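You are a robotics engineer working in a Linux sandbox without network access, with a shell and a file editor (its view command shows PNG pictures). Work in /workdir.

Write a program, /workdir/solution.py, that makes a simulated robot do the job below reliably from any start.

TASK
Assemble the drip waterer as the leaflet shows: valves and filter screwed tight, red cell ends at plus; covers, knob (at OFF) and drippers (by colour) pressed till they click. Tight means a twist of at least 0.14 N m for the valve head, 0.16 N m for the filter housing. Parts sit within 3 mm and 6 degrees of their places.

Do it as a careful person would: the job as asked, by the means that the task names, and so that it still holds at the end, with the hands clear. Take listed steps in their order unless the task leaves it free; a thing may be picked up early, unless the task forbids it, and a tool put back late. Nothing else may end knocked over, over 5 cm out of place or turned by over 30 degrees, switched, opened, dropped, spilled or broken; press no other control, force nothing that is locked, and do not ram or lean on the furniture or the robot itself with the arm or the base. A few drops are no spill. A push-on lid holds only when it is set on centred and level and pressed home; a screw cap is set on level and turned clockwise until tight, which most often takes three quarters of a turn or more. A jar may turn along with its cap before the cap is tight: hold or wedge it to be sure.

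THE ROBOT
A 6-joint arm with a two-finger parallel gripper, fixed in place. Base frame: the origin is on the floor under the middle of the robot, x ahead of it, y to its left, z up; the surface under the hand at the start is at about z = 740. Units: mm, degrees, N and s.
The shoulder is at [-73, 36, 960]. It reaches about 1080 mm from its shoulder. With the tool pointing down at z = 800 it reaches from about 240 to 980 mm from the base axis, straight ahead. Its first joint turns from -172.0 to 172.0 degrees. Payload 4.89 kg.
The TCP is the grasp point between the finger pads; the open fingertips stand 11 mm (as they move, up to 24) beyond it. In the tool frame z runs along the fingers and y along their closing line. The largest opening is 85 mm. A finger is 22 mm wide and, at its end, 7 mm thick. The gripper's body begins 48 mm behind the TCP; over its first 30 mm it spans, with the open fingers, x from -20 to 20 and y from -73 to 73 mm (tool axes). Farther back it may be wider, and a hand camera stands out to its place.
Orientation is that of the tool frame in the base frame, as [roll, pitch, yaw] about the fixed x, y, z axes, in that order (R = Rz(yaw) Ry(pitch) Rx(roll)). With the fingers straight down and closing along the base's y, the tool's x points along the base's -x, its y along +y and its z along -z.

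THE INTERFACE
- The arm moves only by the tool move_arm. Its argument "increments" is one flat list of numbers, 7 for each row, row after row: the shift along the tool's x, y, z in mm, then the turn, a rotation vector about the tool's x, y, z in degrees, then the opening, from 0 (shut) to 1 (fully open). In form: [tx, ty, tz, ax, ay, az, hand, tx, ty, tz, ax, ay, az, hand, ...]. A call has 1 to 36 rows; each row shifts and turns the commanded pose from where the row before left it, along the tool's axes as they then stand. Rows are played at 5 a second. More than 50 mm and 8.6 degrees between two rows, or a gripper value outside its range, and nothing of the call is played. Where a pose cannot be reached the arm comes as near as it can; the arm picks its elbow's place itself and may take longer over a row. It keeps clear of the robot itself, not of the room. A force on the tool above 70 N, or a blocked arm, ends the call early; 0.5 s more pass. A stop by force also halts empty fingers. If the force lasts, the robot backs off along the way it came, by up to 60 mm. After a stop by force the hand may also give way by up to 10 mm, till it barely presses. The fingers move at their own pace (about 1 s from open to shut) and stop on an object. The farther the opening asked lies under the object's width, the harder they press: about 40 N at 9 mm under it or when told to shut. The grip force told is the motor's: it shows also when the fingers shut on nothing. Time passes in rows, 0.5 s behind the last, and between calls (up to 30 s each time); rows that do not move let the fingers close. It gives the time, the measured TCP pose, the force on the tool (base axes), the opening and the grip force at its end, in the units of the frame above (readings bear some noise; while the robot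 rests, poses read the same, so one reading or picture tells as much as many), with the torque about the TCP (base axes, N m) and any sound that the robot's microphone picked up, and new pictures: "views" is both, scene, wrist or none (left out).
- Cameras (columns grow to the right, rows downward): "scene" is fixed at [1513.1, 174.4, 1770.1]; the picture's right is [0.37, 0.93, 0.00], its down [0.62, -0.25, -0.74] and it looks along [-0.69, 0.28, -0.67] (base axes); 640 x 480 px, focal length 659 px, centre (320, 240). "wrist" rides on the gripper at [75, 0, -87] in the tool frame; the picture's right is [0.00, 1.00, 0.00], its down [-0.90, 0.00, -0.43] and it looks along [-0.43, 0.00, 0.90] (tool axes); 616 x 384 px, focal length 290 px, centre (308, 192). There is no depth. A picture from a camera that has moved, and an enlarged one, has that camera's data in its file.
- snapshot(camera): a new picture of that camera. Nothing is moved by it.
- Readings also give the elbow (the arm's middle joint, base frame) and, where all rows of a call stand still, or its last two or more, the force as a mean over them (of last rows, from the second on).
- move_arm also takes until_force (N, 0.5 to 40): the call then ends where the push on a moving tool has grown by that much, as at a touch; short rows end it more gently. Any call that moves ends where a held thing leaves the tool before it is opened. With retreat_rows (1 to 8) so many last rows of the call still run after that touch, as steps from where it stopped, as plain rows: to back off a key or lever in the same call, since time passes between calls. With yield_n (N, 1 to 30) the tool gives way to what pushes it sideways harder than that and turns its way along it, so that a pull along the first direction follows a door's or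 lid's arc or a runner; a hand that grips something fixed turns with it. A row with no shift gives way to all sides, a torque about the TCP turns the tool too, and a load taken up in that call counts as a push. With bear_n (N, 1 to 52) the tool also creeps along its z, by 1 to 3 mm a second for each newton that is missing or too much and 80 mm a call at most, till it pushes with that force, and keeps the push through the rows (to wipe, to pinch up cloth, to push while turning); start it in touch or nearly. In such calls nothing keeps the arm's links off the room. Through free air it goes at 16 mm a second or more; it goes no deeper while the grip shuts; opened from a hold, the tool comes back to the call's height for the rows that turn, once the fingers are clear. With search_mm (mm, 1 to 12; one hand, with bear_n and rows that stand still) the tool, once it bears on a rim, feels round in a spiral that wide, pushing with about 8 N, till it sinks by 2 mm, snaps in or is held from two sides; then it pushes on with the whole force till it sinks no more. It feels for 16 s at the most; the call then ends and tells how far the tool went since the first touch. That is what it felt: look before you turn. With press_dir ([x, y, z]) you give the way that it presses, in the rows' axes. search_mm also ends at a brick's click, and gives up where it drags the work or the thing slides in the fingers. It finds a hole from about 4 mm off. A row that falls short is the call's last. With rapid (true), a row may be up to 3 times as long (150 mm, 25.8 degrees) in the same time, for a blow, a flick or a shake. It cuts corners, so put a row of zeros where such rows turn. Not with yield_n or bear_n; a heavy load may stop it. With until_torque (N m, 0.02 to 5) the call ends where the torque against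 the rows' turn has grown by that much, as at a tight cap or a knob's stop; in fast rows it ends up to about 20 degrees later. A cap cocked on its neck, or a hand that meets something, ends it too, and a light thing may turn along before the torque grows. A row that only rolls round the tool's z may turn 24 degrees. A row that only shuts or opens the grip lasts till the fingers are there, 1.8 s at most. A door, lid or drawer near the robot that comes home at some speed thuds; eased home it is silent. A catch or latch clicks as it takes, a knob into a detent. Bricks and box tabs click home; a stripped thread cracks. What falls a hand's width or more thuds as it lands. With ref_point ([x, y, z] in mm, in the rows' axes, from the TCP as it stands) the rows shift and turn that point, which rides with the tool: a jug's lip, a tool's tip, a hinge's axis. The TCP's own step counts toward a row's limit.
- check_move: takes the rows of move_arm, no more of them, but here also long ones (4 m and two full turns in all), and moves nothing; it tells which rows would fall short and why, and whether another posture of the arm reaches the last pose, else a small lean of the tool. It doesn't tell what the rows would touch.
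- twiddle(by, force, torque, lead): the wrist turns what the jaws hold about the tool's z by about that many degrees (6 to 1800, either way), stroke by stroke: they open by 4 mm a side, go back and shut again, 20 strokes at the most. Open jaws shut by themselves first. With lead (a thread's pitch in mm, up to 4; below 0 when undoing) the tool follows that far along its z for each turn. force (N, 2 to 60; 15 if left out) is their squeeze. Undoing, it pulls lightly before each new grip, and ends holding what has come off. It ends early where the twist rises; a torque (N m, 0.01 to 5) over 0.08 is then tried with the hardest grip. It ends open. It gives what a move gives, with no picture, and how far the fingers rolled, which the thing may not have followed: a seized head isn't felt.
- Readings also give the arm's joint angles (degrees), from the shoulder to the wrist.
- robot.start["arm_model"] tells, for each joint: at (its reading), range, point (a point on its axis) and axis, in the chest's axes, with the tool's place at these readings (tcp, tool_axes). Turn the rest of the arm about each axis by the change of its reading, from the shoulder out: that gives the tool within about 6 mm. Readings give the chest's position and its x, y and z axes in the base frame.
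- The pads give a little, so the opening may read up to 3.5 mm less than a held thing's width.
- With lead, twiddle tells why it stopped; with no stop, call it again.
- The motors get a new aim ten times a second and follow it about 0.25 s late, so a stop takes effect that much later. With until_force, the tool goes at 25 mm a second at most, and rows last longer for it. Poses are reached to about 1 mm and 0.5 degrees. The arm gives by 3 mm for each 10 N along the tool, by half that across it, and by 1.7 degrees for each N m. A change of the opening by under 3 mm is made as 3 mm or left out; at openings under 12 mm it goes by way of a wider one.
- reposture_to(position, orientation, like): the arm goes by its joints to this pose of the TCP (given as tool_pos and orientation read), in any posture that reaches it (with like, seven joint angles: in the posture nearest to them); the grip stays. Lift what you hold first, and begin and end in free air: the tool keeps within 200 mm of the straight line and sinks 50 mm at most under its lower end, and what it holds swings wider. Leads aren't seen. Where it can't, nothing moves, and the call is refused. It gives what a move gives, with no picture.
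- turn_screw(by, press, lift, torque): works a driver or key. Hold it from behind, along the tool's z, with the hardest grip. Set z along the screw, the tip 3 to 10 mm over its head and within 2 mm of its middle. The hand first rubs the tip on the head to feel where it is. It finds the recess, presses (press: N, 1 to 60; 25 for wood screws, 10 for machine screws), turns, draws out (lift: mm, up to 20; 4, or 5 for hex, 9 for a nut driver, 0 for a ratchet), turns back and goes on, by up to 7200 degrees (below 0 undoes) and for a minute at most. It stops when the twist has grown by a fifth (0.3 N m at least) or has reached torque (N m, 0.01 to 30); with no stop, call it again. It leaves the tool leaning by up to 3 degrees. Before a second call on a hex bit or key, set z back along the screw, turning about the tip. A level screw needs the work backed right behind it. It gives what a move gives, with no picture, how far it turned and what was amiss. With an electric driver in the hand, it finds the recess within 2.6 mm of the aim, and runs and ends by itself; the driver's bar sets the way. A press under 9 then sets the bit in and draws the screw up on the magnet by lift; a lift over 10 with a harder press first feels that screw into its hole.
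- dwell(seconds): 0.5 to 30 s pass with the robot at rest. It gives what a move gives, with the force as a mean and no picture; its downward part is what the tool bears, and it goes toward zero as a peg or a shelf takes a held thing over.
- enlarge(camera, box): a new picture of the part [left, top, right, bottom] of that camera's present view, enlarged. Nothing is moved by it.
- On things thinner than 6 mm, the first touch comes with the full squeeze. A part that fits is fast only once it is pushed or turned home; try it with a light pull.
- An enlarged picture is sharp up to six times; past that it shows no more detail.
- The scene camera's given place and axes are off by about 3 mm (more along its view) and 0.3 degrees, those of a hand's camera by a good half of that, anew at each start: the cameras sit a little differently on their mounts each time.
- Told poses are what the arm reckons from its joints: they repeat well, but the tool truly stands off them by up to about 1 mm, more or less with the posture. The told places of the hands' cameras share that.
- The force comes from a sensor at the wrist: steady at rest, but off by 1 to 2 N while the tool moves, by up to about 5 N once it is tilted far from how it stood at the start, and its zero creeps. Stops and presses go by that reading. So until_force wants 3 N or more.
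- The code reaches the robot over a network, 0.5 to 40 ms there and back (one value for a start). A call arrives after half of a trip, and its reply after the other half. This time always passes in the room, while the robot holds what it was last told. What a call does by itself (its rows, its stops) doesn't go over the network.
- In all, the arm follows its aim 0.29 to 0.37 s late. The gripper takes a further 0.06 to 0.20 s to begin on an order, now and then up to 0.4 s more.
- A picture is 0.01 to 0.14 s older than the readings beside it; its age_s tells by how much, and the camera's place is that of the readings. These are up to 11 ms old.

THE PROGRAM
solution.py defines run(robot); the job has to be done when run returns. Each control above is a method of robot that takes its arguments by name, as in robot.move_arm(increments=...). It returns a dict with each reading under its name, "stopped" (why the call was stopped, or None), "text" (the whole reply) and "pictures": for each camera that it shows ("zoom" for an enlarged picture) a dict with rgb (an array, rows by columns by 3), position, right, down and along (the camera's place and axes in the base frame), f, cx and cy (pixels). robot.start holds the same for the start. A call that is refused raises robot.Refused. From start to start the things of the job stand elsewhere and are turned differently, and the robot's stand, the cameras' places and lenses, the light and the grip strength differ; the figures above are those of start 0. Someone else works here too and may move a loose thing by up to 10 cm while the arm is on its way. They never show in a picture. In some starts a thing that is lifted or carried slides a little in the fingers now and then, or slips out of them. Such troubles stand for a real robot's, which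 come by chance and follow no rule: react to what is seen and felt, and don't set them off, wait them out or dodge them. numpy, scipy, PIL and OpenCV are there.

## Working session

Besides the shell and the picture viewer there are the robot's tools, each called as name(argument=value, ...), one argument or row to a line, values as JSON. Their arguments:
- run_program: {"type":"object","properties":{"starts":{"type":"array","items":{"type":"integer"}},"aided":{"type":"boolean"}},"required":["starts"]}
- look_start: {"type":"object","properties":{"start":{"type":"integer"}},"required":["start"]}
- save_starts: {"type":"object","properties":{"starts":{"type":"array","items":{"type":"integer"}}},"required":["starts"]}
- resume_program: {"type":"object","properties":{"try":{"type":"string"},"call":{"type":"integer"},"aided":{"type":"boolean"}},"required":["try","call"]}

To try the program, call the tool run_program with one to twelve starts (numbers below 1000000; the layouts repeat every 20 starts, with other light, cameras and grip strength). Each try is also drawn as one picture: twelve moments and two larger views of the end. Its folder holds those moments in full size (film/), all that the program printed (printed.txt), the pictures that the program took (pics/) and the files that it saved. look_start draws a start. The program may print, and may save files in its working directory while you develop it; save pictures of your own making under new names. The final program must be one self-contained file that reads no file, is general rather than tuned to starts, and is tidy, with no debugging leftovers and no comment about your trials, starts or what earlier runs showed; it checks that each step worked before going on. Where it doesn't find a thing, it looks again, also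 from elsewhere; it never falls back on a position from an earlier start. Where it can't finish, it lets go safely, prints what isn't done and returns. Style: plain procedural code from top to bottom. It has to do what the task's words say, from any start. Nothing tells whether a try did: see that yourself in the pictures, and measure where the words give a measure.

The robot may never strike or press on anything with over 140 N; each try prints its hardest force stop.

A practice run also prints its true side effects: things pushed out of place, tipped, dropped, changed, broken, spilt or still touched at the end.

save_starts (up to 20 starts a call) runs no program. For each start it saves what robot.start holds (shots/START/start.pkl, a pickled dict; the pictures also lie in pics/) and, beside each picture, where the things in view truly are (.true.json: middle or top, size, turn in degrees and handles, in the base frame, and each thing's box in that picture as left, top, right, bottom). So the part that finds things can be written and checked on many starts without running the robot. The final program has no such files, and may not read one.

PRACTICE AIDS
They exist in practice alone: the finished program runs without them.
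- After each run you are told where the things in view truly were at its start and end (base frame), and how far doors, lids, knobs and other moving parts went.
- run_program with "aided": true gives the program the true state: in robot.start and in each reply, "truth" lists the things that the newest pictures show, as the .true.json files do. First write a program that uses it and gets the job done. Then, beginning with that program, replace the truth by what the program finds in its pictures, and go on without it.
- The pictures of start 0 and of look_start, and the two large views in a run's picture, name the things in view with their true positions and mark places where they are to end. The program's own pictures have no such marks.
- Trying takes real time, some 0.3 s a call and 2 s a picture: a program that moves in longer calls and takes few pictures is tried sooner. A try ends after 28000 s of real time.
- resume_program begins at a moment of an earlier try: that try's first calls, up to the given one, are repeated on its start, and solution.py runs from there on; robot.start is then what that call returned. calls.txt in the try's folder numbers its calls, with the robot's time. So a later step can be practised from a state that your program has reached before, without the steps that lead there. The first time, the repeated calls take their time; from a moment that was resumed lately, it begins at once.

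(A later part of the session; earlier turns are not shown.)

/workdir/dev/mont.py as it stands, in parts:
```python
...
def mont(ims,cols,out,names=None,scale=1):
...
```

```bash
cd /workdir; ls; ls dev runs; cat dev/lib0.py; cat dev/geo.py; cat dev/mont.py
```

```text
dev
pics
runs
shots
solution.py
start0
dev:
ba.py
exp1.py
geo.py
lib0.py
meas.py
mont.py

runs:
002_start12
003_start12
004_start12
005_start12
006_start12
007_start12
008_start12
009_start0
009_start1
009_start10
009_start15
009_start2
009_start3
009_start4
009_start5
009_start6
009_start7
009_start8
009_start9
import numpy as np, pickle
from scipy.spatial.transform import Rotation as Rot
S={}
def Rof(r): return Rot.from_euler('xyz',r['orientation'],degrees=True).as_matrix()
def down(yaw,tilt=0): return Rot.from_euler('xyz',[180,0,yaw],degrees=True).as_matrix()@Rot.from_euler('y',tilt,degrees=True).as_matrix()
def note(r):
    if 'tool_pos' in r:
        S['p']=np.array(r['tool_pos'],float);S['R']=Rof(r);S['r']=r
    return r
def show(tag,r=None):
    r=r or S['r']
    print(tag,'|',r['text'].replace('\n','; ').split('; joint')[0],'| j',r.get('joint angles'),'|',r['stopped'],'|',r['text'].split('chest axes')[-1].split('\n',1)[1:] )
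def rows_to(p0,R0,p,R,hand,step=40,astep=8):
    rv=Rot.from_matrix(R0.T@R).as_rotvec(degrees=True)
    n=max(1,int(np.ceil(max(np.linalg.norm(p-p0)/step,np.linalg.norm(rv)/astep))))
    rows=[];Rc=R0
    for i in range(n):
        rows.append(list(Rc.T@(p-p0)/n)+list(rv/n)+[hand]);Rc=Rc@Rot.from_rotvec(rv/n,degrees=True).as_matrix()
    return rows
def go(robot,p=None,R=None,hand=None,step=40,astep=8,**kw):
    S.setdefault('cp',S['p']);S.setdefault('cR',S['R'])
    p=S['cp'] if p is None else np.array(p,float);R=S['cR'] if R is None else R
    if hand is not None:S['hand']=hand/85
    rows=rows_to(S['cp'],S['cR'],p,R,S.get('hand',1),step,astep)
    for i in range(0,len(rows),36):
        r=note(robot.move_arm(increments=[float(x) for row in rows[i:i+36] for x in row],**kw))
        if r['stopped']:break
    S['cp'],S['cR']=(S['p'],S['R']) if r['stopped'] else (p,R)
    return r
def proj(c,P):
    d=np.asarray(P,float)-c['position'];z=d@c['along']
    return np.stack([c['cx']+c['f']*(d@c['right'])/z,c['cy']+c['f']*(d@c['down'])/z],-1)
PICS={}
def snap(robot,name,cam='wrist'):
    r=robot.snapshot(camera=cam);c=r['pictures'][cam];c['tp']=S['p'];c['tR']=S['R'];PICS[name]=c;return c
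def zoom(robot,name,c,P,k=4,cam='wrist'):
    u,v=proj(c,P);h,w=c['rgb'].shape[:2]
    a,b=w/k/2,h/k/2
    u=np.clip(u,a,w-a);v=np.clip(v,b,h-b)
    r=robot.enlarge(camera=cam,box=[int(u-a),int(v-b),int(u+a),int(v+b)]);z=r['pictures']['zoom'];z['tp']=S['p'];z['tR']=S['R'];PICS[name]=z;return z
def save(): pickle.dump(PICS,open('pics.pkl','wb'))
import numpy as np,cv2,pickle
from scipy.spatial.transform import Rotation as Rot
from scipy.optimize import least_squares
from scipy import ndimage as ndi
def proj(c,P):
    d=np.asarray(P,float)-c['position'];z=d@c['along']
    return np.stack([c['cx']+c['f']*(d@c['right'])/z,c['cy']+c['f']*(d@c['down'])/z],-1)
def ray(c,uv):
    uv=np.asarray(uv,float)
    return c['along']+(uv[...,:1]-c['cx'])/c['f']*c['right']+(uv[...,1:]-c['cy'])/c['f']*c['down']
def onz(c,uv,z):
    d=ray(c,uv);return c['position']+d*((z-c['position'][2])/d[...,2:])
def tri(obs):
    A=np.zeros((3,3));b=np.zeros(3)
    for c,uv in obs:
        d=ray(c,uv);d/=np.linalg.norm(d);M=np.eye(3)-np.outer(d,d);A+=M;b+=M@c['position']
    return np.linalg.solve(A,b)
def toW(b,P):
    a=np.radians(b[3]);R=np.array([[np.cos(a),-np.sin(a),0],[np.sin(a),np.cos(a),0],[0,0,1]]);return np.asarray(P,float)@R.T+b[:3]
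def toB(b,P):
    a=np.radians(b[3]);R=np.array([[np.cos(a),-np.sin(a),0],[np.sin(a),np.cos(a),0],[0,0,1]]);return (np.asarray(P,float)-b[:3])@R
def samp(img,uv):
    uv=np.asarray(uv,np.float32)-0.5
    return cv2.remap(img,uv[...,0],uv[...,1],cv2.INTER_LINEAR)
def rect(c,b,box,z,k):
    U,V=np.meshgrid(np.arange(box[0],box[2],1/k)+.5/k,np.arange(box[3],box[1],-1/k)-.5/k)
    return samp(c['rgb'],proj(c,toW(b,np.stack([U,V,U*0+z],-1))))
def corr(c,e):
    c=dict(c);R=c['tR'];c['position']=c['position']+R@e[:3]
    Q=R@Rot.from_rotvec(e[3:6],degrees=True).as_matrix()@R.T
    for k in('right','down','along'):c[k]=Q@c[k]
    return c
import sys,pickle,numpy as np,cv2
from PIL import Image
def mont(ims,cols,out,names=None,scale=1):
    h=max(i.shape[0] for i in ims);w=max(i.shape[1] for i in ims);rows=-(-len(ims)//cols)
    M=np.zeros((rows*h,cols*w,3),np.uint8)
    for k,i in enumerate(ims):
        i=np.ascontiguousarray(i).copy()
        if names: cv2.putText(i,str(names[k]),(4,16),0,0.55,(255,255,0),1,cv2.LINE_AA)
        M[k//cols*h:k//cols*h+i.shape[0],k%cols*w:k%cols*w+i.shape[1]]=i
    if scale!=1:M=cv2.resize(M,None,fx=scale,fy=scale,interpolation=cv2.INTER_AREA)
    Image.fromarray(M).save(out)
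if __name__=='__main__':
    P=pickle.load(open(sys.argv[1]+'/pics.pkl','rb'));import fnmatch
    ks=[k for pat in sys.argv[3:] for k in P if fnmatch.fnmatch(k,pat)]
    mont([P[k]['rgb'] for k in ks],int(sys.argv[2]),'/tmp/a.png',ks)
```

```bash
cd /workdir; cat dev/exp1.py; cat solution.py | tail -50; cat shots/0/pics/*scene*.true.json | head -c 2500
```

```text
BP=np.array([624.23,398.15,770.2]);BY=139.48
def B(u,v,z):
    a=np.radians(BY);return BP+np.array([u*np.cos(a)-v*np.sin(a),u*np.sin(a)+v*np.cos(a),z])
def tip(w): return np.interp(w,[0,14,20,30,45,60,85],[24.4,24.9,24.6,23.8,22,19.5,11.5])
def pr(t,r=None):
    r=note(r or S['r']);a=np.radians(BY);d=S['p']-BP
    extra=[l for l in r['text'].split('\n') if not l.startswith(('clock','tool_pos','orientation','contact_force','moment','width','finger_force','joint','elbow','chest'))]
    print(t,r['clock'],np.round([d[0]*np.cos(a)+d[1]*np.sin(a),-d[0]*np.sin(a)+d[1]*np.cos(a),d[2]],1),r['orientation'],'F',r['contact_force'],'M',r['moment'],'w',r['width'],r['finger_force'],extra)
def grip(robot,w):
    S['hand']=w/85;return note(robot.move_arm(increments=[0,0,0,0,0,0,w/85]))
def resync(): S['cp'],S['cR']=S['p'],S['R']
def fine(robot,p,R,**k):
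    go(robot,p,R,**k)
    S['cp']=S['cp']+.6*(S['p']-S['cp']);S['cR']=S['cR']@Rot.from_rotvec(.6*Rot.from_matrix(S['cR'].T@S['R']).as_rotvec()).as_matrix()
def pick(robot,name,u,v,th,w,yaw,extra=14):
    R=down(BY+yaw);z=-26.2+th+tip(w)
    fine(robot,B(u,v,90),R,hand=min(85,w+extra));fine(robot,B(u,v,z+25),R);fine(robot,B(u,v,z),R);pr(name+' down')
    grip(robot,0);pr(name+' grip')
    fine(robot,B(u,v,z+30),R);c=snap(robot,name+'_h0');zoom(robot,name+'_h',c,S['p']+S['R']@[0,0,20],3)
    fine(robot,B(u,v,110),R)
    return th+tip(w)
def hover(robot,name,u,v,z,yaw):
    R=down(BY+yaw);fine(robot,B(u,v,110),R);fine(robot,B(u,v,z+15),R);fine(robot,B(u,v,z+3),R);pr(name+' hover')
    c=snap(robot,name+'_v0');zoom(robot,name+'_v',c,S['p']+S['R']@[0,0,25],3)
def push(robot,name,d,f,off,step=1.5,**k):
    n=int(np.ceil(d/step));r=note(robot.move_arm(increments=[0,0,d/n,0,0,0,S['hand']]*n,until_force=f,**k))
    dz=S['p'][2]-S['cp'][2];S['cp']=S['cp']+[0,0,dz if r['stopped'] else -d]
    pr(name+f' push{f} foot {S["p"][2]-BP[2]-off:.1f}')
def bear(robot,name,f,off,n=8,**k):
    r=note(robot.move_arm(increments=[0,0,0,0,0,0,S['hand']]*n,bear_n=f,**k));resync()
    pr(name+f' bear{f} foot {S["p"][2]-BP[2]-off:.1f}')
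def leave(robot,name,w):
    grip(robot,w);pr(name+' open');go(robot,S['cp']+[0,0,45]);c=snap(robot,name+'_d0');zoom(robot,name+'_d',c,S['p']+S['R']@[0,0,70],3);fine(robot,[S['cp'][0],S['cp'][1],BP[2]+110],None)
def begin(robot):
    note(robot.start)
    if S['p'][2]>1000:
        go(robot,[S['p'][0],S['p'][1],1070]);fine(robot,B(0,30,300),down(225));fine(robot,B(0,0,110),down(225))
    resync()
from scipy.spatial.transform import Rotation as Rot
S={}
def Rof(r): return Rot.from_euler('xyz',r['orientation'],degrees=True).as_matrix()
def down(yaw,tilt=0): return Rot.from_euler('xyz',[180,0,yaw],degrees=True).as_matrix()@Rot.from_euler('y',tilt,degrees=True).as_matrix()
def note(r):
    if 'tool_pos' in r:
        S['p']=np.array(r['tool_pos'],float);S['R']=Rof(r);S['r']=r
    return r
def show(tag,r=None):
    r=r or S['r']
    print(tag,'|',r['text'].replace('\n','; ').split('; joint')[0],'| j',r.get('joint angles'),'|',r['stopped'],'|',r['text'].split('chest axes')[-1].split('\n',1)[1:] )
def rows_to(p0,R0,p,R,hand,step=40,astep=8):
    rv=Rot.from_matrix(R0.T@R).as_rotvec(degrees=True)
    n=max(1,int(np.ceil(max(np.linalg.norm(p-p0)/step,np.linalg.norm(rv)/astep))))
    rows=[];Rc=R0
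    for i in range(n):
        rows.append(list(Rc.T@(p-p0)/n)+list(rv/n)+[hand]);Rc=Rc@Rot.from_rotvec(rv/n,degrees=True).as_matrix()
    return rows
def go(robot,p=None,R=None,hand=None,step=40,astep=8,**kw):
    S.setdefault('cp',S['p']);S.setdefault('cR',S['R'])
    p=S['cp'] if p is None else np.array(p,float);R=S['cR'] if R is None else R
    if hand is not None:S['hand']=hand/85
    rows=rows_to(S['cp'],S['cR'],p,R,S.get('hand',1),step,astep)
    for i in range(0,len(rows),36):
        r=note(robot.move_arm(increments=[float(x) for row in rows[i:i+36] for x in row],**kw))
        if r['stopped']:break
    S['cp'],S['cR']=(S['p'],S['R']) if r['stopped'] else (p,R)
    return r
def proj(c,P):
    d=np.asarray(P,float)-c['position'];z=d@c['along']
    return np.stack([c['cx']+c['f']*(d@c['right'])/z,c['cy']+c['f']*(d@c['down'])/z],-1)
PICS={}
def snap(robot,name,cam='wrist'):
    r=robot.snapshot(camera=cam);c=r['pictures'][cam];c['tp']=S['p'];c['tR']=S['R'];PICS[name]=c;return c
def zoom(robot,name,c,P,k=4,cam='wrist'):
    u,v=proj(c,P);h,w=c['rgb'].shape[:2]
    a,b=w/k/2,h/k/2
    u=np.clip(u,a,w-a);v=np.clip(v,b,h-b)
    r=robot.enlarge(camera=cam,box=[int(u-a),int(v-b),int(u+a),int(v+b)]);z=r['pictures']['zoom'];z['tp']=S['p'];z['tR']=S['R'];PICS[name]=z;return z
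def save(): pickle.dump(PICS,open('pics.pkl','wb'))
def run(robot):
    note(robot.start)
    b=robot.start['truth'][0];a=np.radians(b['yaw']);Y=b['yaw']
    def B(u,v,z): return np.array([b['centre'][0]+u*np.cos(a)-v*np.sin(a),b['centre'][1]+u*np.sin(a)+v*np.cos(a),z])
    go(robot,[S['p'][0],S['p'][1],1060]);go(robot,B(0,40,1060),down(Y+90))
    for n,(u,v,z,y) in dict(c0=(0,20,920,90),c1=(-10,-10,890,0),left=(-290,40,930,90),c2=(-10,-10,890,180),right=(280,40,930,90)).items():
        go(robot,B(u,v,z),down(Y+y));r=robot.move_arm(increments=[0,0,0,0,0,0,1]*2,views='wrist');note(r);print(n,B(u,v,z).round(),S['p'],r['stopped'])
        c=r['pictures']['wrist'];c['tp']=S['p'];c['tR']=S['R'];PICS[n]=c
    PICS['scene']=robot.start['pictures']['scene'];PICS['scene']['truth']=robot.start['truth']
    save()
{"time_s": 0.0, "things": [{"name": "waterer base", "centre": [598.0, 500.0, 764.0], "size": [290.0, 180.0, 48.0], "yaw": 128.0, "tilt": 0, "foot_top_z": [740.0, 788.0], "box": [224, 226, 367, 350]}, {"name": "filter screen", "centre": [781.0, 187.0, 764.0], "size": [21.0, 21.0, 40.0], "yaw": 135.0, "tilt": 0, "foot_top_z": [744.0, 784.0], "box": [164, 384, 179, 406]}, {"name": "pump roller", "centre": [443.0, 648.0, 751.0], "size": [14.0, 14.0, 14.0], "yaw": 135.0, "tilt": 0, "foot_top_z": [744.0, 758.0], "box": [332, 219, 338, 228]}, {"name": "pump roller", "centre": [408.0, 684.0, 751.0], "size": [14.0, 14.0, 14.0], "yaw": 135.0, "tilt": 0, "foot_top_z": [744.0, 758.0], "box": [340, 207, 346, 215]}, {"name": "pump roller", "centre": [373.0, 719.0, 751.0], "size": [14.0, 14.0, 14.0], "yaw": 135.0, "tilt": 0, "foot_top_z": [744.0, 758.0], "box": [347, 195, 353, 203]}, {"name": "waterer cell", "centre": [502.0, 743.0, 751.0], "size": [50.0, 14.0, 14.0], "yaw": 135.0, "tilt":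 0, "foot_top_z": [744.0, 758.0], "box": [376, 220, 388, 238]}, {"name": "waterer cell", "centre": [467.0, 707.0, 751.0], "size": [50.0, 14.0, 14.0], "yaw": 135.0, "tilt": 0, "foot_top_z": [744.0, 758.0], "box": [355, 215, 368, 232]}, {"name": "valve head", "centre": [735.0, 325.0, 758.0], "size": [26.0, 26.0, 29.0], "yaw": 135.0, "tilt": 0, "foot_top_z": [744.0, 773.0], "box": [231, 345, 245, 364]}, {"name": "dripper", "centre": [827.0, 325.0, 755.0], "size": [20.0, 20.0, 22.0], "yaw": 135.0, "tilt": 0, "foot_top_z": [744.0, 766.0], "box": [248, 389, 259, 402]}, {"name": "valve head", "centre": [781.0, 279.0, 758.0], "size": [26.0, 26.0, 29.0], "yaw": 135.0, "tilt": 0, "foot_top_z": [744.0, 773.0], "box": [214, 371, 228, 390]}, {"name": "dripper", "centre": [824.0, 414.0, 755.0], "size": [20.0, 20.0, 22.0], "yaw": 135.0, "tilt": 0, "foot_top_z": [744.0, 766.0], "box": [293, 372, 304, 385]}, {"name": "valve head", "centre": [827.0, 233.0, 758.0], "size": [26.0, 26.0, 29.0], "yaw": 135.0, "tilt": 0, "foot_top_z": [744.0, 773.0], "box": [195, 398, 211, 418]}, {"name": "dripper", "centre": [873.0, 279.0, 755.0], "size": [20.0, 20.0, 22.0], "yaw": 135.0, "tilt": 0, "foot_top_z": [744.0, 766.0], "box": [230, 417, 242, 431]}, {"name": "valve head", "centre": [689.0, 279.0, 758.0], "size": [26.0, 26.0, 29.0], "yaw": 135.0, "tilt": 0, "foot_top_z": [744.0, 773.0], "box": [201, 334, 215, 353]}, {"name": "dripper", "centre": [781.0, 371.0, 755.0], "size": [20.0, 20.0, 22.0], "yaw": 135.0, "tilt":
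```

```bash
cd /workdir; python3 - <<'E'
import sys;sys.path.insert(0,'dev')
from mont import mont
import pickle
ims=[];ns=[]
for s in (0,3,7):
    P=pickle.load(open(f'runs/009_start{s}/pics.pkl','rb'))
    for k in ('c0','left','right'):
        ims.append(P[k]['rgb']);ns.append(f'{s}{k}')
mont(ims,3,'/tmp/a.png',ns)
E
```

```text
(no output)
```

View /tmp/a.png

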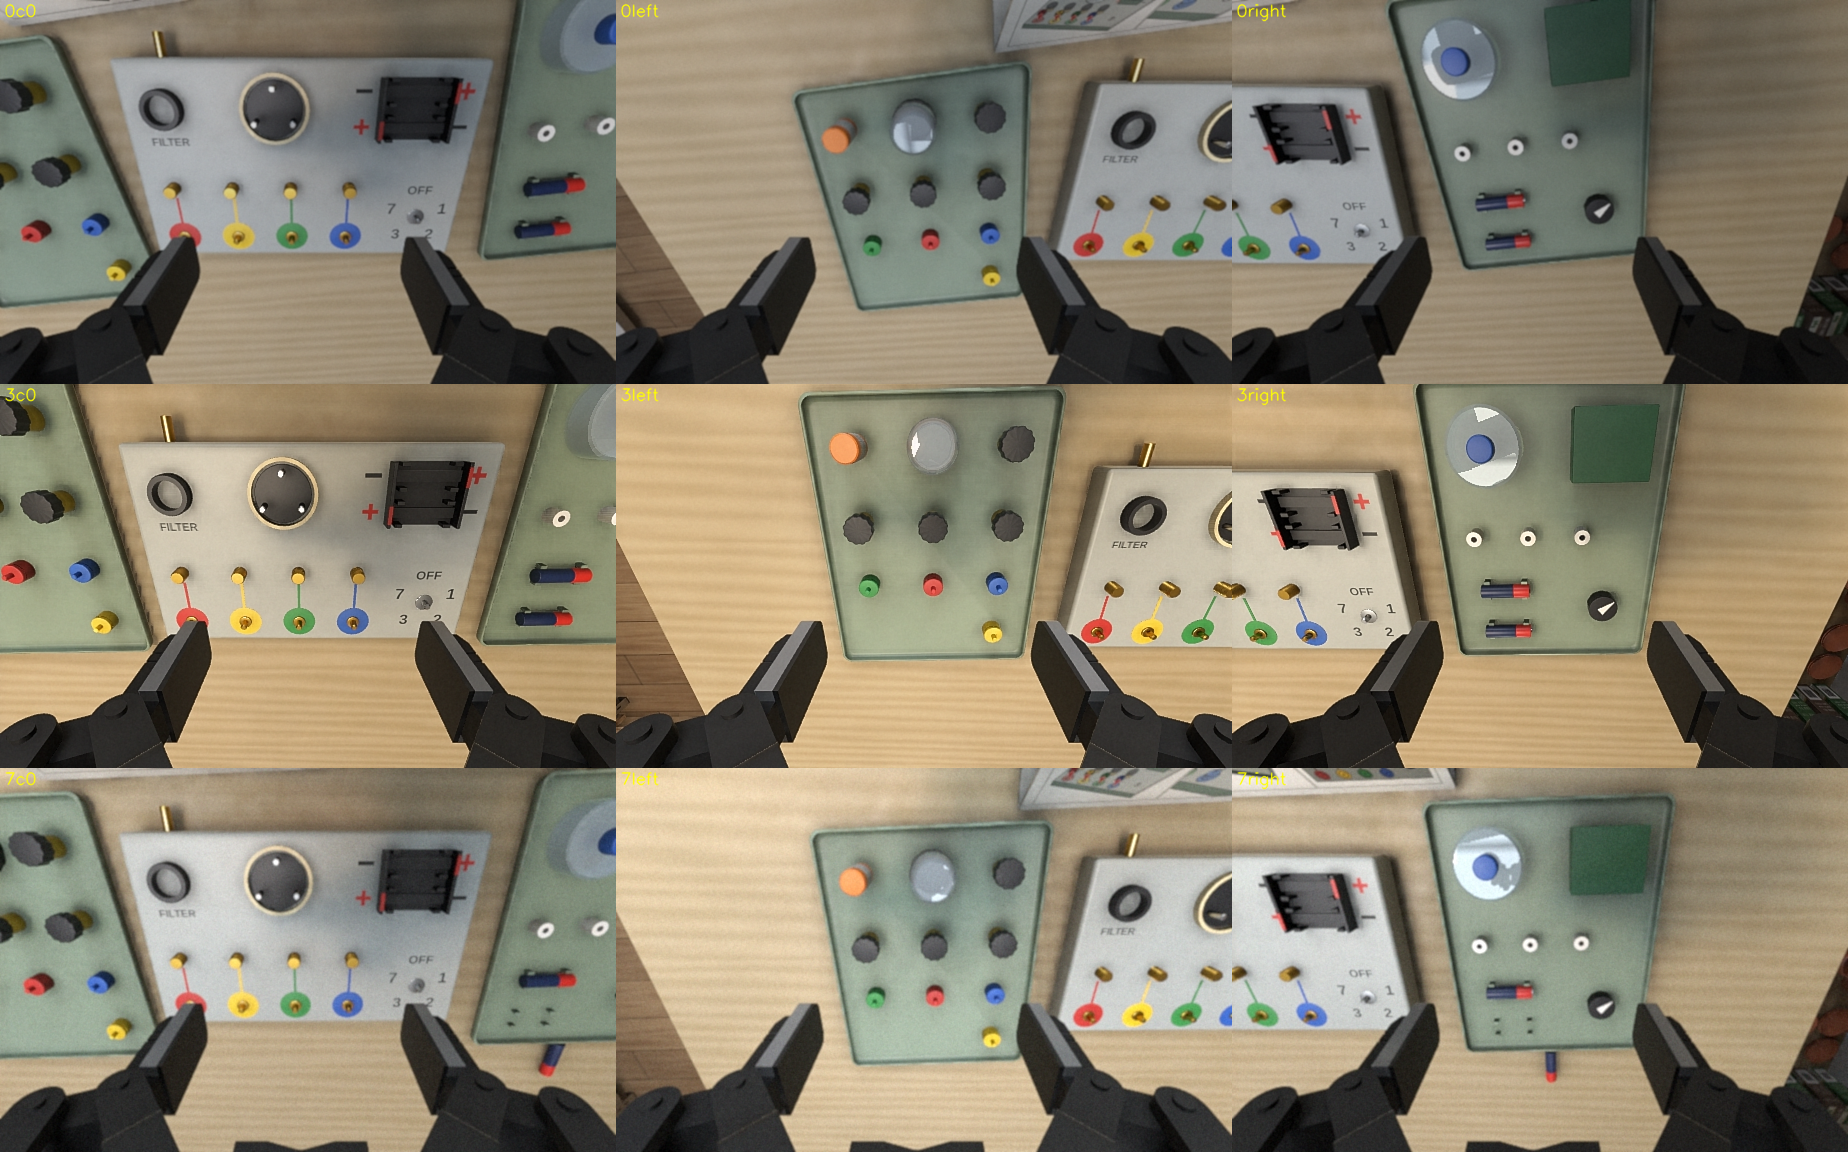

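View /workdir/start0/pics/000_scene.png

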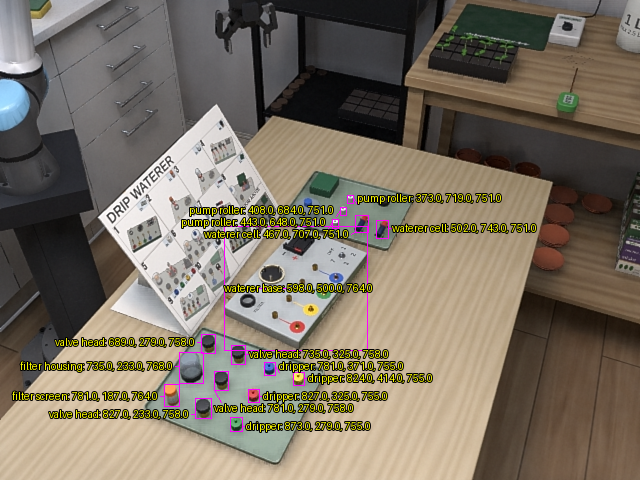

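```bash
cd /workdir; python3 - <<'E'
import sys;sys.path.insert(0,'dev')
from mont import mont
import pickle
ims=[];ns=[]
P=pickle.load(open(f'runs/007_start12/pics.pkl','rb'));P.update(pickle.load(open(f'runs/008_start12/pics.pkl','rb')))
print(list(P))
for k in ['screen_v','housing_v','valve_v','roller0_v','pcover_v','cell0_v','screen_d','valve_v0','pcover_v0']:
    ims.append(P[k]['rgb']);ns.append(k)
mont(ims,3,'/tmp/a.png',ns,0.85)
E
```

```text
['screen_h0', 'screen_h', 'screen_v0', 'screen_v', 'screen_d0', 'screen_d', 'housing_h0', 'housing_h', 'housing_v0', 'housing_v', 'housing_d0', 'housing_d', 'valve_h0', 'valve_h', 'valve_v0', 'valve_v', 'valve_d0', 'valve_d', 'roller0_h0', 'roller0_h', 'roller0_v0', 'roller0_v', 'roller0_d0', 'roller0_d', 'roller1_h0', 'roller1_h', 'roller1_v0', 'roller1_v', 'roller1_d0', 'roller1_d', 'roller2_h0', 'roller2_h', 'roller2_v0', 'roller2_v', 'roller2_d0', 'roller2_d', 'pcover_h0', 'pcover_h', 'pcover_v0', 'pcover_v', 'pcover_d0', 'pcover_d', 'cell0_h0', 'cell0_h', 'cell0_v0', 'cell0_v', 'cell0_d0', 'cell0_d']
```

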